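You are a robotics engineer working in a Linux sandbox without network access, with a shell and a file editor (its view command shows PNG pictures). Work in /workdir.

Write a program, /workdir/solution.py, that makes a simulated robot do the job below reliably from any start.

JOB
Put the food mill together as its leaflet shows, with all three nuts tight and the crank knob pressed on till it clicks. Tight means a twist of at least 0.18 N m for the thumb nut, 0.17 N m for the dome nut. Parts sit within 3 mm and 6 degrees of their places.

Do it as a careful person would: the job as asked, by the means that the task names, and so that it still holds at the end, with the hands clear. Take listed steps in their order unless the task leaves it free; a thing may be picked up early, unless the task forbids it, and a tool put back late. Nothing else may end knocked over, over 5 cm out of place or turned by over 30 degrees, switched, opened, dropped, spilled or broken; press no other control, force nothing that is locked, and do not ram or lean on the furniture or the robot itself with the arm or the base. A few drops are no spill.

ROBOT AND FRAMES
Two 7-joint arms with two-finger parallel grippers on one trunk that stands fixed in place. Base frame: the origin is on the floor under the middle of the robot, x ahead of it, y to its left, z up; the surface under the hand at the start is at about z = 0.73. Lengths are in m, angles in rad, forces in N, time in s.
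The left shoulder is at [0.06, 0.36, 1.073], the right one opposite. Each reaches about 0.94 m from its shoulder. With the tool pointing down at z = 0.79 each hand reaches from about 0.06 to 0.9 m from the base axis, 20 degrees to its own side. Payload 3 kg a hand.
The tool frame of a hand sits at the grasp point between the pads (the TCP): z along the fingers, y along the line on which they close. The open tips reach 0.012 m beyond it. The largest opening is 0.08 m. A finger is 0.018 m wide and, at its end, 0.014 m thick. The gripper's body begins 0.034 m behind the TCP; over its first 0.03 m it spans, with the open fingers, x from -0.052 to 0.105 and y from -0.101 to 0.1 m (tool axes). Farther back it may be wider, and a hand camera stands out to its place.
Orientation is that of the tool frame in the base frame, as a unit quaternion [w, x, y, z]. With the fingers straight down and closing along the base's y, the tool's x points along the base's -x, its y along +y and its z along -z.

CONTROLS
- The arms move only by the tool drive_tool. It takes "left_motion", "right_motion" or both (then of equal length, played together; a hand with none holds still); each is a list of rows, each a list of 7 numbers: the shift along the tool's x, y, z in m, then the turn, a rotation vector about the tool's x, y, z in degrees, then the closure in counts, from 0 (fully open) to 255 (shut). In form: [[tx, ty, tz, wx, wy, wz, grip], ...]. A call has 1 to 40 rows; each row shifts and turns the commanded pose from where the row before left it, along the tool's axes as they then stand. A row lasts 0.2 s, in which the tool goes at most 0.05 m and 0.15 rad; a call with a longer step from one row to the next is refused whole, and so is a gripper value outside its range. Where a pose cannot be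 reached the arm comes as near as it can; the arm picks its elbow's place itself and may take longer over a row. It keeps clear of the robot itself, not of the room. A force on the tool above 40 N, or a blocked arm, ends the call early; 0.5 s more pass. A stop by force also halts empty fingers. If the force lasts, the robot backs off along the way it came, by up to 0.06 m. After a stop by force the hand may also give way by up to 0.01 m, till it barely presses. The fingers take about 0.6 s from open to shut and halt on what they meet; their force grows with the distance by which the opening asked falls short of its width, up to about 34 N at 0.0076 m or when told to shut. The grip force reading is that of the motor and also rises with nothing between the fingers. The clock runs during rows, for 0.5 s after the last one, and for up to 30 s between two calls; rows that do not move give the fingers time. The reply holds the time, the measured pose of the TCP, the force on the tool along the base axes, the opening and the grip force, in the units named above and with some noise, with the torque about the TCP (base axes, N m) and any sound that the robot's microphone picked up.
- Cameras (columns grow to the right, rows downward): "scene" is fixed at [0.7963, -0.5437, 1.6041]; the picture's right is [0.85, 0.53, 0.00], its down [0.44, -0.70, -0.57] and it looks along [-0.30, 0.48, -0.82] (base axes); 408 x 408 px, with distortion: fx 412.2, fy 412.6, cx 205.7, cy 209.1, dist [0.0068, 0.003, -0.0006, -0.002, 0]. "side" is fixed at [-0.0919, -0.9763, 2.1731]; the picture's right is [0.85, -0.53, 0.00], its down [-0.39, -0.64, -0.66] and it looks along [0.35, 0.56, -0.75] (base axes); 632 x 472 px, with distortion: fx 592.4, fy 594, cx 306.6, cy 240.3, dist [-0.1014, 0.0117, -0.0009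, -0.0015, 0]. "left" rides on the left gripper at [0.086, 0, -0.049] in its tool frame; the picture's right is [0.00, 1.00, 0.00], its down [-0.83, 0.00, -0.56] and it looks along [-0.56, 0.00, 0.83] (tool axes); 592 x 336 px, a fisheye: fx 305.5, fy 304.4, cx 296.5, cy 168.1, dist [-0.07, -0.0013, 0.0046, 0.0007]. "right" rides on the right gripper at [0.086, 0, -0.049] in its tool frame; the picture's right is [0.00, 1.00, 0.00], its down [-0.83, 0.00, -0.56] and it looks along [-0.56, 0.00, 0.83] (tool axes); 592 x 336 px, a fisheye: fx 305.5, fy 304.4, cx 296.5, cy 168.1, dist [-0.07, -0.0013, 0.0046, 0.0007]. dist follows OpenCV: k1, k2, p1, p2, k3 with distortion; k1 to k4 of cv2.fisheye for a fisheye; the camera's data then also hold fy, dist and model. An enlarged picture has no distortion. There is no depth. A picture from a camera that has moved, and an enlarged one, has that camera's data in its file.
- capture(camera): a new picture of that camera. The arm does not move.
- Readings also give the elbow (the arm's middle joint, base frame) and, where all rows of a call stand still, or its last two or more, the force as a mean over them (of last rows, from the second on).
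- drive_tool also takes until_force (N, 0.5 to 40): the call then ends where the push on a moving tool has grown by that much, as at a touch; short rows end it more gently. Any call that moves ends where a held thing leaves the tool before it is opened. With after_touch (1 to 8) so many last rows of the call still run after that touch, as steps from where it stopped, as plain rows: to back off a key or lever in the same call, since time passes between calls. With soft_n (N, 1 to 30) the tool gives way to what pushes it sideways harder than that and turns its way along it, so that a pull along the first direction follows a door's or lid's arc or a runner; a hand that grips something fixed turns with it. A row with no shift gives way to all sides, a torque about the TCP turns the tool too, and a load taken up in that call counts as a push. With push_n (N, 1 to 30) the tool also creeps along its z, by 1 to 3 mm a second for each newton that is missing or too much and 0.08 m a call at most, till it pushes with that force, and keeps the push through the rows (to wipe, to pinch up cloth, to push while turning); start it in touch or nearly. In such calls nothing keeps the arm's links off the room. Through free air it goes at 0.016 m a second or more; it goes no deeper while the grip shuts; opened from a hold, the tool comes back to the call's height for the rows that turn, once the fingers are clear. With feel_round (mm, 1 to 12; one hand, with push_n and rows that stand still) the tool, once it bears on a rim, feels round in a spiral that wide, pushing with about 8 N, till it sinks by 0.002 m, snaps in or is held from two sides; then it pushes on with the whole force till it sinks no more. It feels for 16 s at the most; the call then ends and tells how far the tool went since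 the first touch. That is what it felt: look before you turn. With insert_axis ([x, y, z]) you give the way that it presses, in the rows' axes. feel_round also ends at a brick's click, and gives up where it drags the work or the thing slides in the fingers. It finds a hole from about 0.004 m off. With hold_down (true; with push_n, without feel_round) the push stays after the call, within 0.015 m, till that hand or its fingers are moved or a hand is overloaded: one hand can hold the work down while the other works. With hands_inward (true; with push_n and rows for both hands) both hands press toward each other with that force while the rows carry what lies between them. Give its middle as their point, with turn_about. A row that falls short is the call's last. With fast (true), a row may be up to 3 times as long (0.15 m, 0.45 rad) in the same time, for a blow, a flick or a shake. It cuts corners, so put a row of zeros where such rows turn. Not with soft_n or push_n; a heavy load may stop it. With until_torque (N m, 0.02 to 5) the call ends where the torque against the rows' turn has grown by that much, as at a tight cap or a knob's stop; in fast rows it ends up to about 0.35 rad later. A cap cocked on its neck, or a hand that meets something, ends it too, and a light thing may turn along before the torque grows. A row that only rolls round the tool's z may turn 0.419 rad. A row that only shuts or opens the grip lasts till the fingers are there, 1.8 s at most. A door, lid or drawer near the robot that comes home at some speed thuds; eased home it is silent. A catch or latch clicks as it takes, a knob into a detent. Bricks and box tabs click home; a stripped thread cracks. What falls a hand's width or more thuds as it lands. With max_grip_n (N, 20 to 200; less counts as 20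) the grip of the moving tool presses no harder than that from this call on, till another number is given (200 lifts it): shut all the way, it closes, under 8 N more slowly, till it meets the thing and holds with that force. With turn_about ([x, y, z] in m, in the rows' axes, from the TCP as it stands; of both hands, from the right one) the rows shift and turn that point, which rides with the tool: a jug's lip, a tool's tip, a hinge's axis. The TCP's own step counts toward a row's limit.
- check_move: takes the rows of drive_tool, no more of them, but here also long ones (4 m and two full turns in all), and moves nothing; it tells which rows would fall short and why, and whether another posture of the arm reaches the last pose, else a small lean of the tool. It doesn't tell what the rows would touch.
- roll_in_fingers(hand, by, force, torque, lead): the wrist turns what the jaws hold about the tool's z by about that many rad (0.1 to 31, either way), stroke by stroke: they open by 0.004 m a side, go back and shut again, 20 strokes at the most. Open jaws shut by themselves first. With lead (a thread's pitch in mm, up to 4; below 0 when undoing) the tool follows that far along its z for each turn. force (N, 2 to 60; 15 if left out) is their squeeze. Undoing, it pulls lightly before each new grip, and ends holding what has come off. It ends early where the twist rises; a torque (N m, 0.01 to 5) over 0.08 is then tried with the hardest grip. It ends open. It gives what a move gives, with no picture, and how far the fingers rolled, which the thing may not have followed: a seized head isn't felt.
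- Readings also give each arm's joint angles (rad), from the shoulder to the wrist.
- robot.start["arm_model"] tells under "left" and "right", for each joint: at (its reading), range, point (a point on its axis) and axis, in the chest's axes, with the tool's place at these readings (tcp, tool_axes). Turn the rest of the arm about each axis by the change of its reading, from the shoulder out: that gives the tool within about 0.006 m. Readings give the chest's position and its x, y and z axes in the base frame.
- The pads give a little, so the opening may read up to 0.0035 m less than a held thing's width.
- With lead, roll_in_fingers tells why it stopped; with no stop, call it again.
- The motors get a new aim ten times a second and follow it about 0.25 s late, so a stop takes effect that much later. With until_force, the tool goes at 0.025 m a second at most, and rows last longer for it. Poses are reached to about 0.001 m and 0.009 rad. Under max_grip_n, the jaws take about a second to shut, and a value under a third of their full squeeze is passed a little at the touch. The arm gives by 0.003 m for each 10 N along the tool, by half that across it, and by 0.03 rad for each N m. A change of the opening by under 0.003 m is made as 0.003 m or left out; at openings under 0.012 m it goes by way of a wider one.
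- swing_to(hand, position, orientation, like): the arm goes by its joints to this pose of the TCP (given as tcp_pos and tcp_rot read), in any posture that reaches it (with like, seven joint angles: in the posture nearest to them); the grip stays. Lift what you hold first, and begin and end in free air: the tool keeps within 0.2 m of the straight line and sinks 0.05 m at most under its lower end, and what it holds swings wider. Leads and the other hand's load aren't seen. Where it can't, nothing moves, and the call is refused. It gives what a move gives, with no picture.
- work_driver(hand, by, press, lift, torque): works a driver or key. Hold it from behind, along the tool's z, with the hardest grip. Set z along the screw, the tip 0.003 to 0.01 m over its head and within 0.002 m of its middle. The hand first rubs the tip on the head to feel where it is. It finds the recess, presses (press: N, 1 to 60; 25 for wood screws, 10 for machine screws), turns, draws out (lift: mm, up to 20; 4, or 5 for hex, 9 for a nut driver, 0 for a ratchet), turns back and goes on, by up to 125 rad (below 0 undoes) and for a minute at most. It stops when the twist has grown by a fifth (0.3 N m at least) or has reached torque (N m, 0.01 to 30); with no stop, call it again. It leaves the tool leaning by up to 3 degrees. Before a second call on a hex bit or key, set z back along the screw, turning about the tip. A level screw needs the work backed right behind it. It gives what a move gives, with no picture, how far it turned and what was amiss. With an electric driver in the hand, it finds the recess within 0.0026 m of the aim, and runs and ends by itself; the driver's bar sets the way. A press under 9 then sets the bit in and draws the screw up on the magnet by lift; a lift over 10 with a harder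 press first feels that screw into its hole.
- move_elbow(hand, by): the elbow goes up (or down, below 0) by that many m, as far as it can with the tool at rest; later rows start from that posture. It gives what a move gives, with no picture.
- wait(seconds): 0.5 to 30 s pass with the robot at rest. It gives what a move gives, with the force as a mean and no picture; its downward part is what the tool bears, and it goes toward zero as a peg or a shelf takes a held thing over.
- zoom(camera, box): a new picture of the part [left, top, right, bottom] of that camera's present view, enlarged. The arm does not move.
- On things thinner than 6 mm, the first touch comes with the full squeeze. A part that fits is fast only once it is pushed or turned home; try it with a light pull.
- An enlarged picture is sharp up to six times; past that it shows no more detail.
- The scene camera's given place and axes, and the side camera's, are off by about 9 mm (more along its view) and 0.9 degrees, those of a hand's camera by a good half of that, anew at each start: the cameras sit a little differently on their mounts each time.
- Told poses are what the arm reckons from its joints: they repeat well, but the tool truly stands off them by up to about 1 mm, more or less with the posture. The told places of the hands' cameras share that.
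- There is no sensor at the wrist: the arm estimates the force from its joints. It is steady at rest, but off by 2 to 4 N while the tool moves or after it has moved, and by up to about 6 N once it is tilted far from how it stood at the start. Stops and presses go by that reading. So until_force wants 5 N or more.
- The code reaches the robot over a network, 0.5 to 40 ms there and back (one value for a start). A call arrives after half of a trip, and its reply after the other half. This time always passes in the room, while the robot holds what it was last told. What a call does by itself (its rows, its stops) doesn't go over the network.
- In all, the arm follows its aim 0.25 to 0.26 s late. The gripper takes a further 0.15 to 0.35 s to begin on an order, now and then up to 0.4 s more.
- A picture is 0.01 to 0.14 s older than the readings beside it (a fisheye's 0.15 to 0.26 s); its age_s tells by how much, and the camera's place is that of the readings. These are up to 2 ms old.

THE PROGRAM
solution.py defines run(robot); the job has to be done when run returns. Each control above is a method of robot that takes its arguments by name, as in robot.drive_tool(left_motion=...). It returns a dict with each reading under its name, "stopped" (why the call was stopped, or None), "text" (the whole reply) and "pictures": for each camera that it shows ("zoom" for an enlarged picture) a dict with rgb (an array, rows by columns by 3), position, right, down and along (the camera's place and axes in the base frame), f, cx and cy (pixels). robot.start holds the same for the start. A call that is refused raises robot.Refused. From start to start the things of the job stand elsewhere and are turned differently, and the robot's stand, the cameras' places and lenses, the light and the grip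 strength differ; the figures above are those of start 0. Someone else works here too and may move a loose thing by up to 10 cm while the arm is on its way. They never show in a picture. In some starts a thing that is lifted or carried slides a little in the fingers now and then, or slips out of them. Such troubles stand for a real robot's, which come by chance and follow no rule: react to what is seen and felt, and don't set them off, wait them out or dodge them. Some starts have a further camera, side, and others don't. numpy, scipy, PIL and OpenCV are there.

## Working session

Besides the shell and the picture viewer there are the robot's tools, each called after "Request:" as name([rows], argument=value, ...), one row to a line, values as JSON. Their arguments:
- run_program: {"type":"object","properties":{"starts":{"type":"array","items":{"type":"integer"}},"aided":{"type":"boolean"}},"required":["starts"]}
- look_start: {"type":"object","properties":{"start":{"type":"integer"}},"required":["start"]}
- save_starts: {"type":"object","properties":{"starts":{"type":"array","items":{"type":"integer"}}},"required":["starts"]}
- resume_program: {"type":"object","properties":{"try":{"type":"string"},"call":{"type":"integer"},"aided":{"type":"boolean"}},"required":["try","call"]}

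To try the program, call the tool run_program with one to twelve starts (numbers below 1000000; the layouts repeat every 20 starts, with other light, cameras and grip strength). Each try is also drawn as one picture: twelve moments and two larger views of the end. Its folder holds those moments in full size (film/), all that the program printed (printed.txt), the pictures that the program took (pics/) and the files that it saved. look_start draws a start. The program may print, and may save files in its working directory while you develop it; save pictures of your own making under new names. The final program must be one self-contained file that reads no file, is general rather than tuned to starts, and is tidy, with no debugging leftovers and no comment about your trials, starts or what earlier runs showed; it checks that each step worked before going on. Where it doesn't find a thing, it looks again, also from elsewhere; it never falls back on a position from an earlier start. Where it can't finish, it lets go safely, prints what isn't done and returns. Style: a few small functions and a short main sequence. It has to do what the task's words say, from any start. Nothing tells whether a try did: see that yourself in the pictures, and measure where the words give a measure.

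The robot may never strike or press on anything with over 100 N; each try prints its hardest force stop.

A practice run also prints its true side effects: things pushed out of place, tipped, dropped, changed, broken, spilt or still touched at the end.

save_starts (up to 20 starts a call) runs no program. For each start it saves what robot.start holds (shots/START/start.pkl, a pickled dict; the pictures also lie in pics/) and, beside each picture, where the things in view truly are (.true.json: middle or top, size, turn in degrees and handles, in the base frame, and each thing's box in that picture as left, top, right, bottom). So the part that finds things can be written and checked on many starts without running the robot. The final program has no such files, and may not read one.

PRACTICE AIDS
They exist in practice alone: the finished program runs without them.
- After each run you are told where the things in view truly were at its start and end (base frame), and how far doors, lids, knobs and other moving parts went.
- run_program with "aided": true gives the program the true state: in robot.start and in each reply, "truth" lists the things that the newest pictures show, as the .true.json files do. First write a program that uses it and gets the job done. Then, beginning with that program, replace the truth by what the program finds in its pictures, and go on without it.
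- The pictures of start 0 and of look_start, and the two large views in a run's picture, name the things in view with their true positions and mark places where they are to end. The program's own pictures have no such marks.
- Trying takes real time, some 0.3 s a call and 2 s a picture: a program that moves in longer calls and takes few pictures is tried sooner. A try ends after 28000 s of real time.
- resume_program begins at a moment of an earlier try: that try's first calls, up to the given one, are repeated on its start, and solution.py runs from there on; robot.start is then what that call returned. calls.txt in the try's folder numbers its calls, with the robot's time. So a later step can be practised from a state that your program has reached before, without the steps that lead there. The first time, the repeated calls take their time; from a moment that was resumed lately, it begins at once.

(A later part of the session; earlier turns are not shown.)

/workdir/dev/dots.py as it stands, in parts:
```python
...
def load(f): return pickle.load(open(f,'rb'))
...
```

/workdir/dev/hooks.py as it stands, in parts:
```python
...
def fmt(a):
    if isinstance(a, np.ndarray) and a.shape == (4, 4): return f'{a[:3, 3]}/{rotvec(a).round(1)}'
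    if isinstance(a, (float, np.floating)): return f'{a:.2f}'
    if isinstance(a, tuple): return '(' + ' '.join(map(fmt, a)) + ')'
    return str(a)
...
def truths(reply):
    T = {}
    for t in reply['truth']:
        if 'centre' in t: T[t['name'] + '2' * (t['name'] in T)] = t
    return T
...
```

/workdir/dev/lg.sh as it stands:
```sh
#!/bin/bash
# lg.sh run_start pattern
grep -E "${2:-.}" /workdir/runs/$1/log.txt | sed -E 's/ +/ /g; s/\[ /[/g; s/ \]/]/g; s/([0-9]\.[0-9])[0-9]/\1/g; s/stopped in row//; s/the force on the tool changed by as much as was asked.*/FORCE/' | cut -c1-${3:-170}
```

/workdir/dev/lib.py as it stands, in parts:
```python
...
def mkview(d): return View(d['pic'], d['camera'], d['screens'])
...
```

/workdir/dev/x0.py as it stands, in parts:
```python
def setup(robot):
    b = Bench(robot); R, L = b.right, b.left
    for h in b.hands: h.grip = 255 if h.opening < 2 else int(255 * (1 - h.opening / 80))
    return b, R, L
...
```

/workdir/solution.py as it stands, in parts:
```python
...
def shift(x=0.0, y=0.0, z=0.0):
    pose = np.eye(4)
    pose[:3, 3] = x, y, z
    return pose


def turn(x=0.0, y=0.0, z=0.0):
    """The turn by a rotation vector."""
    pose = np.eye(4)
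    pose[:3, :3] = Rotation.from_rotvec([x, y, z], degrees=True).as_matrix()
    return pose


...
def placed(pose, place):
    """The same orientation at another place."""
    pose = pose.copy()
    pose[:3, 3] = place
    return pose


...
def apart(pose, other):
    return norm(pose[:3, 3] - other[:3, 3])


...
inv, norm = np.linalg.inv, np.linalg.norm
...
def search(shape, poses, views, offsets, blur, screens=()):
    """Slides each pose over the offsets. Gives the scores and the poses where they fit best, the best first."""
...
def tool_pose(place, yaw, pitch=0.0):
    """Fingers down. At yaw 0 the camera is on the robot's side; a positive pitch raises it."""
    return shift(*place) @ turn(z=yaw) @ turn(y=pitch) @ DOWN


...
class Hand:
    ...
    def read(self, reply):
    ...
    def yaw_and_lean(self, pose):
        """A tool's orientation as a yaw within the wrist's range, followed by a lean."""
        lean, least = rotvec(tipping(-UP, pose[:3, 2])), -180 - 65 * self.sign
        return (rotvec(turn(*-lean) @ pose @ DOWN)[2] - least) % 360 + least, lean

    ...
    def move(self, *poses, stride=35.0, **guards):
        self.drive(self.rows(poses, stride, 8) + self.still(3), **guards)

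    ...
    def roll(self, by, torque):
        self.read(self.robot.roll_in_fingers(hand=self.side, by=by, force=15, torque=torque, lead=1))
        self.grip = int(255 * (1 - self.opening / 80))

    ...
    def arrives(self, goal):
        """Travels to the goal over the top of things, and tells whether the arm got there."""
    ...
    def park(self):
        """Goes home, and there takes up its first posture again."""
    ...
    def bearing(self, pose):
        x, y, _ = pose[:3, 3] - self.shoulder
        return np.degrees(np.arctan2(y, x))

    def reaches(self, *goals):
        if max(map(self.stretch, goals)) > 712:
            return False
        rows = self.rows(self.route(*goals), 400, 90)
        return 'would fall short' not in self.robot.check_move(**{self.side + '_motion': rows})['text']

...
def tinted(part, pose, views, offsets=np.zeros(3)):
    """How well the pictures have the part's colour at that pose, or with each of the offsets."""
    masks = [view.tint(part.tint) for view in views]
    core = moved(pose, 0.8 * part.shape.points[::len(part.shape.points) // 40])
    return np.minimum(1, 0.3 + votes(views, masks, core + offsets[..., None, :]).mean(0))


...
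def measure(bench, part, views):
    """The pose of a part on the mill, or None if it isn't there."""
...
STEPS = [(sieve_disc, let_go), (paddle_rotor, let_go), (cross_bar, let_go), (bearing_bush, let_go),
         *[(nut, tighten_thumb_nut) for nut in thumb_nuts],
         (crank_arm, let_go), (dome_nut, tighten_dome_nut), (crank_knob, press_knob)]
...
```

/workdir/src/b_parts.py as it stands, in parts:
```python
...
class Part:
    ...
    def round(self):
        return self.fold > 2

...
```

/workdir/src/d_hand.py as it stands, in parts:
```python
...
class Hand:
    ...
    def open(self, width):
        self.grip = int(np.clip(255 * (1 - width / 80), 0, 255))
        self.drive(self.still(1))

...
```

```bash
cd /workdir; dev/lg.sh 044_start79 "." 230 | head -40; echo; dev/lg.sh 044_start81 "crank arm|TROUBLE|down|twist " 200 | tail -50; for s in 78 80 82 83 84 93; do dev/lg.sh 044_start$s "\] twist|\] stop " 150; done
```

```text
[6] parked right [-0.08, -0.72, -0.65, 2.52, -0.4, 1.26, -0.45]
[36] parked left [-0.23, -0.67, -0.43, 2.52, -0.28, 1.24, -0.53]
[59] board [630.6 199.2 739.3]/[-0. 0. 0.1] 0.6
[59] dump ring 1
[59] sightings paddle rotor [(0.8, 725, 124, 792), (0.4, 478, -236, 766), (0.4, 719, -234, 773)]
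[59] sightings hopper [(0.8, 685, -78, 730), (0.3, 193, -284, 717), (0.3, 623, -295, 725)]
[97] mill [686.0 -78.3 729.8]/[-0. -0. -0.6] 0.8 #2
[97] sightings sieve disc [(0.9, 725, 274, 750), (0.5, 727, 124, 752), (0.4, 612, -391, 762)]
[110] parked right [-0.0, -0.73, -0.67, 2.52, -0.48, 1.24, -0.45]
[119] inspect sieve disc [724.7 275.0 750.1]/[-0.1 0.4 28.8] 0.8 tilt 0.3 [724.6 274.4 750.1]/[-0. 0.1 -1.6] #3
[119] plan fit left 5.2 0.2 0 18 (-16.1 [-0.1 0.3 0.]) 0
[119] planned 4 15.3
[142] pregrasp sieve disc [724.7 275.0 750.0]/[0.1 0.2 28.7] 0.8 [0.0 0.0 -0.1] [-0.0 0. -0.] #5
[147] at grasp [0.0 -0.3 0.0]/[-0.1 0.1 -0.1]
[152] in hand sieve disc [724.5 274.8 779.2]/[-0. -0.1 28.8] 0.8 [-0.0 -0.5 0.4]/[-0.3 -0.4 -0.] 16.8 #6
[156] stopped left [684.8 -77.9 902.1]/[-69.7 -165.5 -0.]  21 (left hand): the held thing left the tool; the commanded pose is now the
[156] TROUBLE the sieve disc has slipped out of the fingers
[168] parked left [-0.21, -0.69, -0.45, 2.54, -0.3, 1.24, -0.49]
[177] mill [685.9 -78.5 730.]/[-0. -0. -0.7] 0.7 #7
[185] parked right [-0.07, -0.73, -0.68, 2.52, -0.4, 1.24, -0.41]
[193] inspect sieve disc [744.7 289.1 735.8]/[0.1 8.7 -2.] 0.2 tilt 8.6 [724.7 275.0 750.1]/[-0.1 0.4 28.8] #8
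[222] parked left [-0.28, -0.6, -0.42, 2.56, -0.27, 1.1, -0.53]
[246] board [630.2 199.1 739.1]/[-0. 0. 0.1] 0.7
[246] dump ring 9
[246] sightings paddle rotor [(0.8, 725, 124, 792), (0.4, 476, -236, 761), (0.4, 481, -225, 770)]
[246] sightings sieve disc [(0.5, 726, 124, 753), (0.4, 612, -392, 761), (0.3, 678, 404, 741)]
[283] parked right [-0.07, -0.75, -0.67, 2.54, -0.4, 1.28, -0.41]
[292] inspect sieve disc [728.1 123.8 754.0]/[-6.4 14.9 45.9] 0.3 tilt 15.7 [726.3 123.8 753.4]/[-12.2 8.2 114.2] #10
[306] parked left [-0.23, -0.6, -0.44, 2.56, -0.24, 1.1, -0.54]
[313] inspect sieve disc [590.7 -386.5 762.7]/[-20.2 8.3 134.1] 0.2 tilt 17.1 [612.1 -391.8 761.2]/[-9.5 19.6 120.7] #11
[321] parked right [-0.07, -0.73, -0.65, 2.52, -0.44, 1.2, -0.38]
[334] inspect sieve disc [678.1 402.9 745.8]/[-11.1 0.2 178.] 0.2 tilt 7.1 [677.8 403.8 740.9]/[3.7 -2.4 -1.7] #12
[334] TROUBLE the sieve disc is nowhere to be seen
[345] parked left [-0.24, -0.66, -0.42, 2.54, -0.2, 1.16, -0.58]
[355] mill [686.2 -78.2 729.9]/[-0. -0. -0.6] 0.7 #13
[362] parked right [-0.07, -0.77, -0.67, 2.55, -0.44, 1.24, -0.4]
[371] inspect sieve disc [741.2 289.0 754.1]/[-6.2 23.6 28.9] 0.2 tilt 24.1 [724.7 275.0 750.1]/[-0.1 0.4 28.8] #14
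[401] parked left [-0.23, -0.68, -0.44, 2.54, -0.27, 1.14, -0.55]
[424] board [630.2 199.1 739.2]/[-0. 0. 0.1] 0.7
[424] dump ring 15

[1317] inspect crank arm [572.3 -137.6 876.3]/[-0.1 7.2 1.5] 0.8 tilt 7.1 [570.8 -137.7 878.3]/[0. 0.1 0.9] #71
[1352] pregrasp crank arm [572.1 -137.3 875.4]/[0.1 7.4 1.6] 0.8 [-0.2 0.2 -0.9] [-0.1 -0.0 -0.2] #73
[1362] in hand crank arm [571.5 -137.3 906.1]/[-0.8 7.1 1.7] 0.9 [0.5 -0.4 0.6]/[0.7 -0. -0.2] 20.5 #74
[1365] in hand crank arm [572.4 -137.9 917.1]/[-0.2 1.1 0.9] 0.9 [0.0 -0.0 0.1]/[-0.2 -0. -0.1] 20.5 #75
[1369] down 0 [0.3 0.5 17.7]/[-0.1 -0.1 0.1]
[1373] down 1 [0.4 0.7 17.6]/[-0.1 -0.3 0.2]
[1377] down 2 [0.5 -0.6 16.9]/[0.1 0.3 -0.1]
[1381] down 3 [0.9 0.7 17.1]/[0.1 0.3 -0.1]
[1387] down 4 [-0.8 0.1 -1.2]/[0.2 -0.1 -0.1]
[1399] measure crank arm [568.1 -137.7 876.5]/[-2.1 0.1 4.9] 0.4 [-3.2 -1.5 -2.7] [-3.3 0.8 -2.3]/[-2. -0.8 4.2] #78
[1399] TROUBLE the crank arm is not yet home
[1431] inspect crank arm [572.8 -137.5 875.7]/[-0.2 7.4 1.5] 0.8 tilt 7.4 [570.7 -138.0 877.6]/[0.1 0.7 0.6] #81
[1467] pregrasp crank arm [572.6 -137.5 875.3]/[-0.1 7.6 1.5] 0.8 [-0.1 -0.0 -0.4] [-0.2 -0.1 -0.2] #83
[1476] in hand crank arm [571.4 -137.7 904.7]/[-0.5 7.3 1.5] 0.8 [0.6 -0.2 0.6]/[0.8 -0.4 0.2] 20.5 #84
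[1479] in hand crank arm [573.8 -138.1 917.2]/[-0.1 2. 1.1] 0.9 [-0.0 -0.0 0.0]/[-0. 0.1 -0.] 20.5 #85
[1483] down 0 [0.1 0.5 17.6]/[-0.1 -0.1 -0.3]
[1488] down 1 [0.3 0.7 17.1]/[-0.2 -0.1 0.3]
[1492] down 2 [0.6 -0.9 16.5]/[-0.2 -0.1 -0.3]
[1496] down 3 [0.7 1.1 16.1]/[-0.2 -0. 0.3]
[1501] down 4 [-0.4 0.1 2.5]/[-0.2 -0. -0.3]
[1505] down 5 [1.3 -0.2 2.0]/[0.3 0.2 0.4]
[1510] down 6 [0.1 1.4 2.3]/[-0.2 -0. -0.3]
[1514] down 7 [0.3 -0.8 2.3]/[-0.1 -0. 0.3]
[1518] down 8 [1.4 0.8 1.5]/[-0.1 -0. 0.3]
[1529] measure crank arm [572.1 -135.2 873.2]/[3.4 4.1 -2.2] 0.4 [-0.0 4.8 -3.6] [-0.0 3.3 -5.0]/[3.4 2.3 -2.8] #88
[1529] TROUBLE the crank arm is not yet home
[1562] inspect crank arm [573.8 -137.0 876.6]/[0.4 10.8 1.2] 0.9 tilt 10.8 [573.7 -137.4 879.7]/[-0.1 1.7 1.1] #91
[1598] pregrasp crank arm [573.6 -136.7 875.8]/[0.5 10.8 1.2] 0.8 [-0.2 0.2 -0.8] [-0.0 0. -0.4] #93
[1607] in hand crank arm [573.0 -137.2 904.9]/[0.2 10.8 1.4] 0.9 [0.3 -0.4 0.5]/[0.2 -0.1 -0.2] 20.5 #94
[1610] in hand crank arm [575.5 -136.5 916.4]/[-0.1 3.3 0.2] 0.9 [-0.0 -0.0 0.2]/[-0.4 0. 0.1] 20.5 #95
[1614] down 0 [-0.2 -0.1 17.3]/[0. -0. -0.1]
[1618] down 1 [0.9 1.1 17.1]/[0. -0. 0.3]
[1622] down 2 [0.5 -0.3 17.0]/[0. -0. -0.1]
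[1626] down 3 [0.3 0.7 17.1]/[0. -0. -0.1]
[1630] down 4 [-1.0 -0.0 17.1]/[0. -0. 0.3]
[1634] down 5 [1.8 -1. 16.9]/[0. 0.1 -0.1]
[1638] down 6 [-0.1 1.2 16.8]/[0. 0.1 -0.1]
[1642] down 7 [-0.3 -0.4 16.8]/[-0.3 -0.1 0.3]
[1647] down 8 [1.1 0.6 16.6]/[0. -0. -0.]
[1651] down 9 [-1.2 0.4 16.2]/[0. -0. -0.]
[1655] down 10 [0.9 -1.2 15.8]/[0. -0. -0.]
[1659] down 11 [0.2 1.3 16.0]/[0. -0. -0.]
[1664] down 12 [-0.1 -0.5 1.3]/[0.3 -0.4 0.1]
[1676] measure crank arm [573.5 -137.6 876.4]/[0. 9.8 0.5] 0.8 [0.7 -0.2 2.5] [0.5 -0.1 -1.1]/[0.2 6.5 0.2] #98
[1741] down 0 [-0.4 -0.4 5.7]/[-0.2 0.1 0.2]
[2269] rolled 0.3 0.2 [-1.0 -0.1 -0.0] the twist at the wrist rose to the torque asked for
[2337] measure crank arm [574.2 -132.6 878.3]/[0. 0.9 6.4] 0.7 [-0.1 0.0 -0.0] [-0.3 3.8 0.9]/[-0.4 -1.9 6.6] #108
[2337] twist 6.9
[2365] measure crank arm [574.5 -132.5 878.0]/[0.5 0.8 6.3] 0.8 [1.2 -0.1 0.3] [1.0 3.0 -0.0]/[0.6 0.6 5.5] #113
[2429] down 0 [-0.6 0.2 -1.4]/[-0.3 0.1 0.1]
[1590] stop -51.0 -51.0 [-0.3 0.1 0.4]/[-0. 0. -0.]
[2163] twist 6.3
[1232] stop -47.9 -47.9 [-0.0 0.8 0.8]/[-0.2 0.1 0.2]
[1844] twist 6.4
[1217] stop -45.8 -45.8 [0.2 -1.3 -0.3]/[0.3 0. -0.1]
[1810] twist 6.3
[1239] stop -55.1 -55.1 [-0.7 -0.0 0.5]/[0.1 0.3 0.1]
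[1737] twist 6.4
[1290] stop -45.6 -45.6 [-0.5 0.1 0.1]/[0.2 -0.3 0.2]
[1827] twist 6.3
[1271] stop -52.0 -52.0 [-0.3 0.8 -0.1]/[-0.1 0. 0.]
[1814] twist 6.4
```

```bash
cd /workdir; cat > dev/x1.py <<'E'
def run(robot):
    b, R, L = setup(robot)
    def where():
        T = truths(robot.capture(camera='scene'))
        nuts = [np.array(T[n]['centre']) * 1000 for n in ('thumb nut', 'thumb nut2') if n in T]
        h = [v for k, v in T.items() if 'hopper' in k or 'mill' in k]
        return min(nuts, key=lambda c: norm(c - R.pose[:3, 3])) if nuts else None, [(np.array(v['centre']) * 1000, v['yaw']) for v in h]
    tool = R.pose.copy()
    print(fmt(tool), R.yaw_and_lean(tool), where())
    for i in range(9):
        R.roll(5, 0.21); p = R.pose.copy(); s = R.stopped
        n, h = where()
        print(i, 'hand', p[:3, 3] - tool[:3, 3], 'yaw %.0f' % R.yaw_and_lean(p)[0], R.yaw_and_lean(p)[1], 'op %.1f' % R.opening, 'nut', None if n is None else n - tool[:3, 3], h, s)
        if i == 0: print(R.reply['text'][-700:])
        R.move(tool)
        if s: break
E
cat src/*.py dev/hooks.py dev/x0.py dev/x1.py > solution.py; grep -n "roll" runs/044_start76/calls.txt | head -3
```

```text
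227:227 556.3 s roll_in_fingers
229:229 580.0 s roll_in_fingers
231:231 603.6 s roll_in_fingers
```

Request:
resume_program(try="044_start76", call=307, aided=true)

```text
start 76: the program ran to its end; ended at 1062 s after 25 calls; force stops 0; side effects: mill nut1 is still touched; picture: runs/045_start76/film.png
truly, at the start (base frame, m): mill hopper middle [0.617, -0.28, 0.799], turned -91.0 degrees; sieve disc middle [0.675, 0.075, 0.757], turned 90.0 degrees; paddle rotor middle [0.675, -0.075, 0.797], turned -90.0 degrees; cross bar middle [0.575, 0.0, 0.751], turned -90.0 degrees; bearing bush middle [0.511, -0.097, 0.747], turned 50.0 degrees; crank arm middle [0.507, 0.141, 0.76], turned -111.0 degrees; thumb nut middle [0.426, 0.019, 0.747], turned -165.0 degrees; thumb nut middle [0.394, -0.063, 0.737], turned 76.0 degrees; dome nut middle [0.394, 0.116, 0.738], turned -53.0 degrees; crank knob middle [0.51, -0.045, 0.761], turned 90.0 degrees; shaker beaker middle [0.63, 0.22, 0.796], turned -90.0 degrees; sealing ring middle [0.527, 0.225, 0.75], turned 90.0 degrees; mixing wheel middle [0.442, 0.225, 0.754], turned 90.0 degrees; shaker lid middle [0.527, 0.318, 0.766], turned 90.0 degrees; tea towel middle [0.538, -0.579, 0.759], its own corners [[0.687, -0.534, 0.737], [0.55, -0.557, 0.737], [0.418, -0.653, 0.748], [0.509, -0.592, 0.788]], 19% lying open; drying board middle [0.487, 0.27, 0.739], turned -90.0 degrees
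truly, at the end (base frame, m): mill hopper middle [0.615, -0.283, 0.799], turned -94.0 degrees; sieve disc middle [0.65, -0.287, 0.787], turned 61.0 degrees; paddle rotor middle [0.65, -0.287, 0.835], turned -94.0 degrees; cross bar middle [0.651, -0.287, 0.856], turned -94.0 degrees; bearing bush middle [0.65, -0.287, 0.86], turned -12.0 degrees; crank arm middle [0.507, 0.141, 0.76], turned -111.0 degrees; thumb nut middle [0.658, -0.186, 0.866], turned 160.0 degrees; thumb nut middle [0.643, -0.386, 0.866], turned 45.0 degrees; dome nut middle [0.394, 0.116, 0.738], turned -53.0 degrees; crank knob middle [0.51, -0.045, 0.761], turned 90.0 degrees; wooden tray middle [0.56, -0.555, 0.747], turned -90.0 degrees; tea towel middle [0.538, -0.579, 0.759], its own corners [[0.687, -0.534, 0.737], [0.55, -0.557, 0.737], [0.418, -0.653, 0.748], [0.509, -0.592, 0.788]], 19% lying open; food mill leaflet middle [0.955, -0.32, 0.863], turned -80.0 degrees; goat cheese round middle [0.417, 0.589, 0.748], turned 90.0 degrees; goat cheese round middle [0.417, 0.655, 0.748], turned 90.0 degrees; goat cheese round middle [0.417, 0.523, 0.748], turned 90.0 degrees
[ 650.  -378.7  877.5]/[-135.8  118.    -0.2] (np.float64(98.02693358204209), array([ 0.01, -0.16,  0.  ])) (array([ 649., -379.,  872.]), [(array([ 617., -278.,  799.]), -92.0), (array([ 955., -320.,  863.]), -80.0)])
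0 hand [-0.3 -0.9  0.1] yaw -8 [0. 0. 0.] op 38.5 nut [-1.  -1.3 -5.5] [(array([ 617., -279.,  799.]), -92.0), (array([ 955., -320.,  863.]), -80.0)] None
-1.9]
left_mean force: [0.9, 0.12, -1.97]
left_ft_torque: [0.09, -0.04, -0.06]
left_opening: 0.0801
left_grip_force: 0.1
left_joint angles: [0.037, -0.738, -0.684, 2.517, -0.459, 1.271, -0.36]
left_elbow: [-0.1031, 0.418, 1.3501]
right_tcp_pos: [0.6497, -0.3796, 0.8776]
right_tcp_rot: [0.0, 0.07, 0.998, 0.0]
right_force: [2.0, 1.1, 1.5]
right_mean force: [2.02, 1.19, 1.49]
right_ft_torque: [-0.2, 0.42, -0.04]
right_opening: 0.0385
right_grip_force: 0.1
right_joint angles: [0.0, 0.394, -0.035, 2.072, 0.021, 0.675, 0.093]
right_elbow: [0.2579, -0.3632, 1.333]
chest position: [0.0001, 0.0001, 1.073]
chest axes: [[1.0, 0.0, 0.0], [0.0, 1.0, 0.0], [0.0, 0.0, 1.0]]
fingers rolled: 4.992
strokes: 3
1 hand [-0.3 -1.3 -1. ] yaw -8 [ 0.33 -0.25  0.  ] op 38.5 nut [-2.  -1.3 -6.5] [(array([ 616., -279.,  799.]), -92.0), (array([ 955., -320.,  863.]), -80.0)] None
2 hand [-1.3 -1.8 -0.6] yaw -8 [0.25 0.33 0.  ] op 38.5 nut [-3.  -2.3 -7.5] [(array([ 616., -279.,  799.]), -92.0), (array([ 955., -320.,  863.]), -80.0)] None
3 hand [-2.1 -2.3 -1.5] yaw -8 [-0.14 -0.33  0.  ] op 38.5 nut [-3.  -2.3 -8.5] [(array([ 616., -280.,  799.]), -92.0), (array([ 955., -320.,  863.]), -80.0)] None
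4 hand [-2.6 -3.2 -1.1] yaw -8 [0.24 0.1  0.  ] op 38.5 nut [-3.  -3.3 -9.5] [(array([ 615., -281.,  799.]), -92.0), (array([ 955., -320.,  863.]), -80.0)] None
5 hand [-1.7 -4.2 -0.3] yaw -8 [ 0.11 -0.01  0.  ] op 38.5 nut [-4.  -4.3 -9.5] [(array([ 615., -282.,  799.]), -92.0), (array([ 955., -320.,  863.]), -80.0)] None
6 hand [-5.5 -5.4 -0.5] yaw -8 [ 0.23 -0.02  0.  ] op 38.5 nut [ -9.   -6.3 -10.5] [(array([ 612., -283.,  799.]), -94.0), (array([ 955., -320.,  863.]), -80.0)] None
7 hand [-7.3 -6.5 -1. ] yaw -14 [-0.24 -0.09  0.  ] op 38.1 nut [ -8.   -7.3 -11.5] [(array([ 615., -283.,  799.]), -94.0), (array([ 955., -320.,  863.]), -80.0)] the twist at the wrist rose to the torque asked for
```

```bash
cd /workdir; cat > dev/x1.py <<'E'
def run(robot):
    b, R, L = setup(robot)
    def where():
        T = truths(robot.capture(camera='scene'))
        nuts = [np.array(T[n]['centre']) * 1000 for n in ('thumb nut', 'thumb nut2') if n in T]
        h = T['mill hopper']
        return min(nuts, key=lambda c: norm(c - R.pose[:3, 3])) if nuts else None, (np.array(h['centre']) * 1000, h['yaw'])
    tool = R.pose.copy(); t0 = tool.copy()
    def go(by, tq):
        nonlocal tool
        R.roll(by, tq); p = R.pose.copy(); s = R.stopped
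        n, h = where()
        print('hand', p[:3, 3] - t0[:3, 3], 'nut', None if n is None else n - t0[:3, 3], h, s)
        tool = placed(tool, (*p[:2, 3], tool[2, 3]))
        R.move(tool)
        return s
    for i in range(9):
        if go(5, 0.21): break
    for i in range(3): go(0.8, 0.5)
E
cat src/*.py dev/hooks.py dev/x0.py dev/x1.py > solution.py
```

```text
(no output)
```

Request:
resume_program(try="044_start76", call=307, aided=true)

```text
start 76: the program ran to its end; ended at 1083 s after 33 calls; force stops 0; side effects: none; picture: runs/046_start76/film.png
truly, at the start (base frame, m): mill hopper middle [0.617, -0.28, 0.799], turned -91.0 degrees; sieve disc middle [0.675, 0.075, 0.757], turned 90.0 degrees; paddle rotor middle [0.675, -0.075, 0.797], turned -90.0 degrees; cross bar middle [0.575, 0.0, 0.751], turned -90.0 degrees; bearing bush middle [0.511, -0.097, 0.747], turned 50.0 degrees; crank arm middle [0.507, 0.141, 0.76], turned -111.0 degrees; thumb nut middle [0.426, 0.019, 0.747], turned -165.0 degrees; thumb nut middle [0.394, -0.063, 0.737], turned 76.0 degrees; dome nut middle [0.394, 0.116, 0.738], turned -53.0 degrees; crank knob middle [0.51, -0.045, 0.761], turned 90.0 degrees; shaker beaker middle [0.63, 0.22, 0.796], turned -90.0 degrees; sealing ring middle [0.527, 0.225, 0.75], turned 90.0 degrees; mixing wheel middle [0.442, 0.225, 0.754], turned 90.0 degrees; shaker lid middle [0.527, 0.318, 0.766], turned 90.0 degrees; tea towel middle [0.538, -0.579, 0.759], its own corners [[0.687, -0.534, 0.737], [0.55, -0.557, 0.737], [0.418, -0.653, 0.748], [0.509, -0.592, 0.788]], 19% lying open; drying board middle [0.487, 0.27, 0.739], turned -90.0 degrees
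truly, at the end (base frame, m): mill hopper middle [0.616, -0.28, 0.799], turned -93.0 degrees; sieve disc middle [0.652, -0.282, 0.787], turned 62.0 degrees; paddle rotor middle [0.652, -0.282, 0.835], turned -92.0 degrees; cross bar middle [0.653, -0.282, 0.856], turned -93.0 degrees; bearing bush middle [0.652, -0.283, 0.86], turned -10.0 degrees; crank arm middle [0.507, 0.141, 0.76], turned -111.0 degrees; thumb nut middle [0.657, -0.182, 0.866], turned 161.0 degrees; thumb nut middle [0.647, -0.382, 0.866], turned 42.0 degrees; dome nut middle [0.394, 0.116, 0.738], turned -53.0 degrees; crank knob middle [0.51, -0.045, 0.761], turned 90.0 degrees; wooden tray middle [0.56, -0.555, 0.747], turned -90.0 degrees; tea towel middle [0.538, -0.579, 0.759], its own corners [[0.687, -0.534, 0.737], [0.55, -0.557, 0.737], [0.418, -0.653, 0.748], [0.509, -0.592, 0.788]], 19% lying open; food mill leaflet middle [0.955, -0.32, 0.863], turned -80.0 degrees; goat cheese round middle [0.417, 0.589, 0.748], turned 90.0 degrees; goat cheese round middle [0.417, 0.655, 0.748], turned 90.0 degrees; goat cheese round middle [0.417, 0.523, 0.748], turned 90.0 degrees
hand [ 0.1 -0.8 -0.2] nut [-1.  -1.3 -5.5] (array([ 617., -279.,  799.]), -92.0) None
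hand [-0.1 -1.1 -1.3] nut [-1.  -1.3 -6.5] (array([ 617., -279.,  799.]), -92.0) None
hand [-0.2 -1.   0. ] nut [-1.  -1.3 -7.5] (array([ 617., -279.,  799.]), -92.0) None
hand [-0.6 -1.3 -0.8] nut [-1.  -1.3 -8.5] (array([ 617., -279.,  799.]), -92.0) None
hand [-0.4 -1.7 -0.8] nut [-2.  -2.3 -9.5] (array([ 616., -280.,  799.]), -92.0) None
hand [-1.6 -1.5  0.1] nut [-2.  -2.3 -9.5] (array([ 616., -279.,  799.]), -92.0) None
hand [-1.3 -1.9 -0.6] nut [ -2.   -2.3 -10.5] (array([ 616., -280.,  799.]), -92.0) None
hand [-2.  -2.2 -1.5] nut [ -2.   -2.3 -11.5] (array([ 617., -280.,  799.]), -93.0) the twist at the wrist rose to the torque asked for
hand [-2.  -2.3 -0.2] nut [ -3.   -3.3 -11.5] (array([ 616., -280.,  799.]), -93.0) None
hand [-2.  -2.6  0. ] nut [ -3.   -3.3 -11.5] (array([ 616., -280.,  799.]), -93.0) None
hand [-1.6 -1.8  0.3] nut [ -3.   -3.3 -11.5] (array([ 616., -280.,  799.]), -93.0) None
```

```bash
cd /workdir; ls shots; python - <<'E'
import json,glob,numpy as np
for s in range(20):
    fs=sorted(glob.glob(f'shots/{s}/**/*scene*.true.json',recursive=True))
    if not fs: print(s,'none'); continue
    T=json.load(open(fs[0])); T=T if isinstance(T,list) else T.get('things',T)
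    for t in T:
        if t['name']=='mill hopper':
            c=np.array(t['centre'])*1000; a=np.radians(t['yaw']+90); ax=c[:2]+36*np.array([np.cos(a),np.sin(a)])
            print(s, ax.round(), t['yaw'], 'DL %.0f DR %.0f'%(np.hypot(*(ax-(60,360))),np.hypot(*(ax-(60,-360)))))
E
cat dev/t45.py | head -30; cat src/c_vision.py | sed -n '60,166p'
```

```text
0
1
10
11
12
13
14
15
16
17
18
19
2
3
4
5
6
7
8
9
0 [ 617. -253.] -91.0 DL 828 DR 567
1 [ 535. -140.] -90.0 DL 690 DR 523
2 [ 597. -187.] -89.0 DL 767 DR 564
3 [ 518. -291.] -92.0 DL 796 DR 463
4 [ 650. -242.] -90.0 DL 843 DR 602
5 [ 702. -130.] -89.0 DL 808 DR 682
6 [ 538. -140.] -90.0 DL 692 DR 526
7 [ 504. -178.] -90.0 DL 698 DR 480
8 [ 611. -243.] -90.0 DL 817 DR 563
9 [ 645. -170.] -83.0 DL 789 DR 615
10 [ 513. -231.] -90.0 DL 745 DR 471
11 [ 503. -149.] -92.0 DL 675 DR 491
12 [ 579. -301.] -89.0 DL 841 DR 522
13 [ 491. -192.] 97.0 DL 701 DR 463
14 [ 543. -194.] -87.0 DL 735 DR 511
15 [ 606. -191.] -86.0 DL 776 DR 571
16 [ 653. -281.] -91.0 DL 873 DR 598
17 [ 408. -249.] 95.0 DL 702 DR 365
18 [ 507. -195.] -90.0 DL 713 DR 476
19 [686. -78.] -91.0 DL 764 DR 687
from pl import *
for f in sorted(glob.glob('/workdir/runs/02[1-9]_start*/log.txt')):
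    L=open(f).read().split('\n'); ks=[i for i,l in enumerate(L) if 'measure crank knob' in l]
    if not ks or '023' in f: continue
    G=lambda l: load(f.replace('log.txt','n%03d.pkl'%int(re.search(r'#(\d+)',l)[1])))
    P=lambda D:[a for a in D['args'] if isinstance(a,np.ndarray)][0]
    D=G(L[ks[-1]]); views=[mkview(v) for v in D['views']]; knob=P(D); mill=P(G(L[ks[-1]-1]))
    crank=P(G([l for l in L[:ks[-1]] if 'measure crank arm' in l][-1]))
    scr=[moved(mill@p.seat,p.shape.faces) for p in (hopper,cross_bar,bearing_bush,dome_nut)]+[moved(knob,KNOB.faces)]
    crank,sc=best_fit(CRANK,[crank@shift(-33)@turn(z=a)@shift(33) for a in range(-9,10,3)],views,cube(3,1.5),3,screens=scr)
    yaw=rotvec(inv(mill)@crank)[2]
    rotor,sr=best_fit(ROTOR,[mill@turn(z=yaw+a)@paddle_rotor.seat for a in np.r_[-12:13:3,78:103:3]],views,cube(3,1.5),4,screens=scr+[moved(crank,CRANK.faces)])
    rel=inv(rotor)@crank; d=(np.degrees(np.arctan2(rel[1,0],rel[0,0]))+45)%90-45
    print(f[14:-8],'crank-rotor %.1f'%d,'tilt rel %.1f'%angle(UP,rel[:3,2]),'rotor tilt %.1f'%angle(UP,rotor[:3,2]),'shares %.2f %.2f'%(sc,sr),'knob in crank',(inv(crank)@knob)[:3,3].round(1),'knob z %.1f'%(knob[2,3]-mill[2,3]),flush=True)
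        self.fields = {0: self.fields[0] * self.clear[..., None]}

    def field(self, blur):
        """The edge field, widened to about so many pixels."""
        level = max(0, round(2 * np.log2(blur / 1.3)))
        if level not in self.fields:
            width = 2 ** (level / 2)
            wide = cv2.GaussianBlur(self.fields[0], (0, 0), 1.3 * np.sqrt(width ** 2 - 1)) * width
            self.fields[level] = wide / (1 + (wide ** 2).sum(2, keepdims=True) ** 2) ** 0.25
        return self.fields[level]

    def edges(self, shape, pose, screens=()):
        """The shape's edge points in the picture: places, normals in space, doubled angles, weights."""
        points, tangents, lengths = shape.edges(pose, self.eye, [*self.screens, *screens])
        pixels = self.pixels(points)
        inside = ((pixels > 4) & (pixels < np.array(self.rgb.shape[1::-1]) - 5)).all(1)
        across = np.cross(tangents, unit(points - self.eye))
        x, y = unit((across @ self.camera[:3, :3])[:, :2]).T
        found = points, unit(across), np.c_[x * x - y * y, 2 * x * y], lengths * norm(across, axis=1)
        return [values[inside] for values in found]


# ---------------------------------------------------------------- fitting

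LEVEL = (0, 0, 0.02, 9, 9, 0)


def nearest_edges(view, points, normals, angles, reach):
    """How far each point is from a picture edge that runs its way, and how clear that edge is."""
    scale = view.scale(points.mean(0))
    reach = max(reach, 2.5 / scale)
    steps = np.linspace(-reach, reach, 21)
    pixels = view.pixels(points[:, None] + normals[:, None] * steps[:, None])
    profile = np.einsum('ijk,ik->ij', sample(view.field(reach * scale / 6), pixels), angles)
    before, here, after = profile[:, :-2], profile[:, 1:-1], profile[:, 2:]
    peaks = ((here > before) & (here >= after)) * here.clip(0) * np.exp(-(steps[1:-1] / reach) ** 2)
    best = np.arange(len(points)), peaks.argmax(1)
    bias = (before - after)[best] / np.minimum(2 * (before - 2 * here + after)[best], -1e-9)
    offsets = steps[1 + best[1]] + bias.clip(-0.5, 0.5) * reach / 10
    return offsets / reach, reach, (peaks[best] > 0) * ((here[best] - 0.1) / 0.4).clip(0, 1)


def refine(shape, pose, views, reach=3.0, finest=0.3, stiff=(0,) * 6, screens=()):
    """Pulls the shape onto the pictures' edges. Gives its pose and the share of its edges that are there.

    The share is low, too, if just those edges are missing that fix the shape along one of its axes.
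    stiff holds the shifts along and the turns about the shape's own axes to their first values.
    Each picture may slip sideways a little, as the pose of its camera is not exact.
    """
    slack = [(50 / norm(view.eye - pose[:3, 3])) ** 2 if len(views) > 1 else 1e3 for view in views]
    springs = np.diag([*stiff, *np.repeat(slack, 3)])
    strayed = np.zeros(len(springs))
    for reach in [*np.geomspace(reach, finest, 7), finest, finest]:
        rows, matched, total = [], np.zeros(3), np.full(3, 1e-9)
        for view, slip, own in zip(views, strayed[6:].reshape(-1, 3), np.eye(len(views))):
            points, normals, angles, weights = view.edges(shape, shift(*slip) @ pose, screens)
            if len(points):
                offsets, span, clear = nearest_edges(view, points, normals, angles, reach)
                local, arms = normals @ pose[:3, :3], moved(inv(pose), points - slip) / shape.radius
                rows.append(np.c_[local, np.cross(arms, local), np.kron(own, normals),
                                  offsets * span, np.full(len(points), span), clear * weights])
                matched += (clear * (abs(offsets) < 0.6) * weights) @ local ** 2
                total += weights @ local ** 2
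        if not matched.any():
            return pose, 0.0
        rows, step = np.concatenate(rows), 0 * strayed
        slopes, (gaps, spans, trust) = rows[:, :-3], rows[:, -3:].T
        for _ in range(4):
            weights = trust / total.sum() / (1 + (3 * (gaps - slopes @ step) / spans) ** 2) * spans.min() / spans
            step = np.linalg.solve(slopes.T * weights @ slopes + springs + 1e-5 * np.eye(len(step)),
                                   slopes.T * weights @ gaps - springs @ strayed)
        strayed += step
        pose = pose @ shift(*step[:3]) @ turn(*np.degrees(step[3:6] / shape.radius))
    return pose, min(matched.sum() / total.sum(), *matched / total + 0.25)


def search(shape, poses, views, offsets, blur, screens=()):
    """Slides each pose over the offsets. Gives the scores and the poses where they fit best, the best first."""
    found = []
    for pose in poses:
        scores, total = np.zeros(len(offsets)), 1e-9
        for view in views:
            points, _, angles, weights = view.edges(shape, pose, screens)
            some = slice(None, None, len(points) // 80 + 1)
            field = view.field(blur * view.scale(pose[:3, 3]))
            values = sample(field, view.pixels(points[some] + offsets[:, None]))
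            scores += values.reshape(len(offsets), -1) @ (angles * weights[:, None])[some].ravel()
            total += weights[some].sum()
        found.append((scores.max() / total, shift(*offsets[scores.argmax()]) @ pose))
    return sorted(found, key=lambda pair: -pair[0])


def cube(half, step):
    steps = np.arange(-half, half + 0.01, step)
    return grid(steps, steps, steps)


def best_fit(shape, poses, views, offsets, tries=6, **options):
    """The best pose among those near the given ones, and the share of its edges that are there."""
    def rank(pose, score):
        return lowest(shape, pose) > TABLE - 6, score

    found = search(shape, poses, views, offsets, 1.1, options.get('screens', ()))
    starts = sorted(found, key=lambda pair: rank(pair[1], pair[0]))[-tries:]
    return max((refine(shape, pose, views, 2.5, 0.5, **options) for _, pose in starts), key=lambda fit: rank(*fit))
```

```bash
cd /workdir; cat > dev/x1.py <<'E'
def run(robot):
    b, R, L = setup(robot)
    R.park(); L.park(); L.open(0)
    for x, y in [(408, -249), (390, -120), (400, -310), (480, -80), (700, -300), (700, -60)]:
        axis = shift(x, y, 730 + 40)
        for off in (0, -25, 25):
            way = L.bearing(axis) + off
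            stop = axis @ turn(z=way) @ tool_pose((-74, 0, 150), 0, -55)
            via = tool_pose((560, 260, 1050), way)
            pre = stop @ shift(z=-110)
            can = L.reaches(via, pre, stop)
            a = L.arrives(via); c = L.arrives(pre); L.move(stop, stride=15); d = apart(L.pose, stop); j = np.round(L.joints, 1)
            L.move(L.pose @ shift(z=-110)); e = L.arrives(via)
            try: L.park(); p = True
            except Trouble: p = False
            print(x, y, off, 'check', can, 'via', a, 'pre', c, 'stop %.0f' % d, j, 'back', e, p)
E
cat src/*.py dev/hooks.py dev/x0.py dev/x1.py > solution.py
cat > dev/t60.py <<'E'
from pl import *
import types
class FB(Bench):
    def __init__(s): pass
P=lambda D:[a for a in D['args'] if isinstance(a,np.ndarray)][0]
PARTS=[hopper]+[p for p,_ in STEPS]
for f in sorted(glob.glob('/workdir/runs/04[34]_start*/log.txt')):
    L=open(f).read().split('\n'); d=f[:-7]
    G=lambda l: load(d+'n%03d.pkl'%int(re.search(r'#(\d+)',l)[1]))
    out=[]; done=set(); last=None
    for l in L:
        if re.search(r'\] (mill|measure) ',l): last=l
        if '] planned' in l:
            D=pickle.load(open(d+'plan%03d.pkl'%int(l.split()[2]),'rb'))
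            if D['part'] in done: continue
            done.add(D['part'])
            b=FB(); b.mill=D['mill']; b.fitted={PARTS[k]:v for k,v in D['fitted'].items()}; part=PARTS[D['part']]
            views=[mkview(v) for v in G(last)['views']]
            got=[]; measure.__globals__['note']=lambda *a: got.append(a)
            pose=measure(b,part,views); a=got[0]
            out.append('%s %.2f/%.0f/%.1f%s'%(part.name.split()[1][:4],a[3],norm(a[6]),tinted(part,a[2],(views*2)[:4]),'' if pose is None else '!!'))
    print(f[14:-8],*out,sep=' | ',flush=True)
E
cd dev; (OMP_NUM_THREADS=1 python t60.py > t60.out 2>&1 &) ; sleep 45; cat t60.out; cat pl.py
```

```text
043_start73
044_start76 | disc 0.70/0/1.0!! | roto 0.30/7/1.0 | bar 0.18/9/0.3 | bush 0.48/5/0.5 | nut 0.38/6/0.3 | nut 0.30/6/0.4
044_start77 | disc 0.72/0/1.0!! | roto 0.27/4/1.0 | bar 0.15/10/0.3 | bush 0.41/6/0.4 | nut 0.30/7/0.4 | nut 0.29/7/0.3 | arm 0.27/6/0.7 | nut 0.46/9/0.3!!
044_start78 | disc 0.70/1/1.0!! | roto 0.29/6/1.0 | bar 0.15/6/0.3 | bush 0.37/6/0.6 | nut 0.37/6/0.3 | nut 0.42/8/0.4 | arm 0.32/8/0.5 | nut 0.46/9/0.3!! | knob 0.18/8/0.6
044_start79 | disc 0.74/1/1.0!!
from lib import *
import pickle
def note(*a): print(*[(f'{x[:3,3]}/{rotvec(x).round(1)}' if isinstance(x,np.ndarray) and x.shape==(4,4) else x) for x in a])
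import lib; lib.note=note; lib.dump=lambda *a: None
PARTS=[hopper]+[p for p,_ in STEPS]
class Fake:
    start=dict(left_tcp_pos=[.33,.5,1.1],right_tcp_pos=[.33,-.5,1.1],left_tcp_rot=[0,0,1,0],right_tcp_rot=[0,0,1,0],left_opening=.08,right_opening=.08,**{s+"_joint angles":[0]*7 for s in ("left","right")})
    def check_move(self,**k): return dict(text='')
def bench_from(f):
    D=load(f); b=Bench(Fake()); b.things,b.boards,b.mill=D['things'].astype(float),D['boards'].astype(float),D['mill']; b.bare_top=D['top'].astype(float); b.bare_boards=D['bare'].astype(float); b.fitted={PARTS[i]:v for i,v in D['fitted'].items()}
    return b,PARTS[D['part']],D['pose']
def bench_ring(f):
    b=Bench(Fake()); b.views=[mkview(v) for v in load(f)['views']]; b.emptied=[]; b.sighted={}
    b.bare_top,b.bare_boards,b.boards=surfaces(b.views)
    cloud = point_cloud(b.views); on_board = cKDTree(b.boards[:, :2]).query(cloud[:, :2])[0] < 6
    b.things = cloud[cloud[:, 2] > np.where(on_board, BOARD, TABLE) + 7.5]; return b
Hand.park=lambda s:None
def plan_map(b,out,marks=(),pts=None):
    im=np.full((1300,2000,3),255,np.uint8); P=lambda p:(int((560-p[1])*2),int((850-p[0])*2))
    for p in b.boards: cv2.circle(im,P(p),4,(170,210,235),-1)
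    pts=b.things if pts is None else pts; pts=pts[np.argsort(pts[:,2])]
    col=cv2.applyColorMap(np.clip((pts[:,2]-730)/150*255,0,255).astype(np.uint8),cv2.COLORMAP_TURBO)[:,0]
    for p,c in zip(pts,col): cv2.circle(im,P(p),2,c.tolist(),-1)
    for p in marks: cv2.drawMarker(im,P(p),(0,0,0),cv2.MARKER_CROSS,14,1)
    cv2.imwrite('/workdir/v/'+out,cv2.resize(im,None,fx=.6,fy=.6,interpolation=cv2.INTER_AREA))
import json,re
def layout_truth(s):
    T={}
    for f in glob.glob(f'/workdir/shots/{s%20}/pics/*.true.json'):
        J=json.load(open(f)); J=J if isinstance(J,list) else J.get('things',J)
        for t in J:
            if 'centre' in t and all(norm(np.array(t['centre'])*1000-c)>5 for c in T.get(t['name'],[])): T.setdefault(t['name'],[]).append(np.array(t['centre'])*1000)
    return T
def cached(f):
    g=f.replace('ring','cloud')
    if not os.path.exists(g):
        b=bench_ring(f); pickle.dump((b.things,b.bare_top,b.bare_boards,b.boards),open(g,'wb'))
    b=Bench(Fake()); b.views=[mkview(v) for v in load(f)['views']]; b.emptied=[]; b.sighted={}; b.things,b.bare_top,b.bare_boards,b.boards=load(g); return b
FIRST=[f'/workdir/runs/{r}/ring001.pkl' for r in '019_start16 019_start2 020_start0 020_start1 020_start10 020_start11 020_start15 020_start19 020_start6 020_start9 021_start20 021_start21 021_start24 021_start26 021_start30 021_start33 021_start35 021_start37'.split()]
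```

Request:
run_program(starts=[17])

```text
start 17: the program ran to its end; ended at 431 s after 149 calls; force stops 0; side effects: none; picture: runs/047_start17/film.png
truly, at the start (base frame, m): mill hopper middle [0.444, -0.246, 0.799], turned 95.0 degrees; sieve disc middle [0.525, 0.125, 0.757], turned 90.0 degrees; paddle rotor middle [0.525, -0.025, 0.797], turned -90.0 degrees; cross bar middle [0.425, 0.05, 0.751], turned -90.0 degrees; bearing bush middle [0.358, -0.093, 0.747], turned -10.0 degrees; crank arm middle [0.313, 0.193, 0.755], turned 6.0 degrees; thumb nut middle [0.307, -0.051, 0.747], turned -166.0 degrees; thumb nut middle [0.455, 0.211, 0.737], turned 89.0 degrees; dome nut middle [0.255, 0.116, 0.744], turned -95.0 degrees; crank knob middle [0.362, -0.025, 0.753], turned -1.0 degrees; mill parts board middle [0.43, 0.05, 0.744], turned -90.0 degrees; shaker beaker middle [0.48, 0.27, 0.796], turned -90.0 degrees; sealing ring middle [0.377, 0.275, 0.75], turned 90.0 degrees; mixing wheel middle [0.292, 0.275, 0.754], turned 90.0 degrees; food mill leaflet middle [0.765, -0.22, 0.863], turned -93.0 degrees; drying board middle [0.337, 0.32, 0.739], turned -90.0 degrees
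truly, at the end (base frame, m): mill hopper middle [0.444, -0.246, 0.799], turned 95.0 degrees; sieve disc middle [0.525, 0.125, 0.757], turned 90.0 degrees; paddle rotor middle [0.525, -0.025, 0.797], turned -90.0 degrees; cross bar middle [0.425, 0.05, 0.751], turned -90.0 degrees; bearing bush middle [0.358, -0.093, 0.747], turned -10.0 degrees; crank arm middle [0.313, 0.193, 0.755], turned 6.0 degrees; thumb nut middle [0.307, -0.051, 0.747], turned -166.0 degrees; thumb nut middle [0.455, 0.211, 0.737], turned 89.0 degrees; dome nut middle [0.255, 0.116, 0.744], turned -95.0 degrees; crank knob middle [0.362, -0.025, 0.753], turned -1.0 degrees; lamb patty middle [0.367, 0.607, 0.747], turned 90.0 degrees; tea towel middle [0.388, -0.529, 0.759], its own corners [[0.538, -0.484, 0.737], [0.4, -0.507, 0.737], [0.268, -0.603, 0.748], [0.359, -0.542, 0.788]], 19% lying open; goat cheese round middle [0.267, 0.639, 0.748], turned 90.0 degrees; goat cheese round middle [0.267, 0.573, 0.748], turned 90.0 degrees; mushroom cap middle [0.37, 0.711, 0.745], turned -170.0 degrees; lamb patty middle [0.45, 0.607, 0.747], turned 160.0 degrees
408 -249 0 check True via True pre True stop 0 [-0.9 -0.8  2.   2.2  2.5  0.5 -1.9] back True True
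408 -249 -25 check True via True pre True stop 30 [ 2.9 -1.1 -1.7  2.3  1.  -0.5 -2. ] back True True
408 -249 25 check True via True pre True stop 1 [-0.9 -0.9  2.   2.3 -0.2 -0.4  1.2] back True True
390 -120 0 check True via True pre True stop 1 [-0.6 -0.6  1.7  2.5  2.7  0.5 -2.2] back True True
390 -120 -25 check True via True pre True stop 1 [ 2.6 -0.9 -1.8  2.7  0.2 -0.5 -1.3] back True True
390 -120 25 check True via True pre True stop 0 [-0.3 -1.7  1.8  2.5  2.2  0.6 -0.4] back True True
400 -310 0 check True via True pre True stop 0 [-1.  -0.9  2.1  2.   2.5  0.4 -1.8] back True True
400 -310 -25 check True via True pre True stop 1 [ 1.8  0.7 -0.9  2.   2.1  0.8 -2.1] back True True
400 -310 25 check True via True pre True stop 1 [ 0.3  0.8  1.   2.  -2.2  0.9  2. ] back True True
480 -80 0 check True via True pre True stop 0 [-0.9 -0.7  1.8  2.5  2.7  0.5 -2.1] back True True
480 -80 -25 check True via True pre True stop 1 [ 2.5 -1.  -1.8  2.6  0.3 -0.5 -1.4] back True True
480 -80 25 check True via True pre True stop 0 [-0.9 -1.   1.8  2.6 -0.4 -0.5  1.5] back True True
700 -300 0 check True via True pre True stop 0 [ 1.   1.  -0.   1.2  1.4 -0.1 -1.3] back True True
700 -300 -25 check True via True pre True stop 0 [ 1.   1.  -0.4  1.2  1.7  0.6 -1.7] back True True
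700 -300 25 check True via True pre True stop 1 [ 1.2  1.  -0.6  1.3 -0.6  0.1  1.4] back True True
700 -60 0 check True via True pre True stop 1 [ 1.3  0.7 -0.7  1.9  2.6  0.3 -2.1] back True True
700 -60 -25 check True via True pre True stop 1 [ 1.1  0.6 -0.6  1.9  2.   0.7 -2.1] back True True
700 -60 25 check True via True pre True stop 1 [-1.6 -0.9  2.1  2.1 -0.  -0.3  1. ] back True True
```

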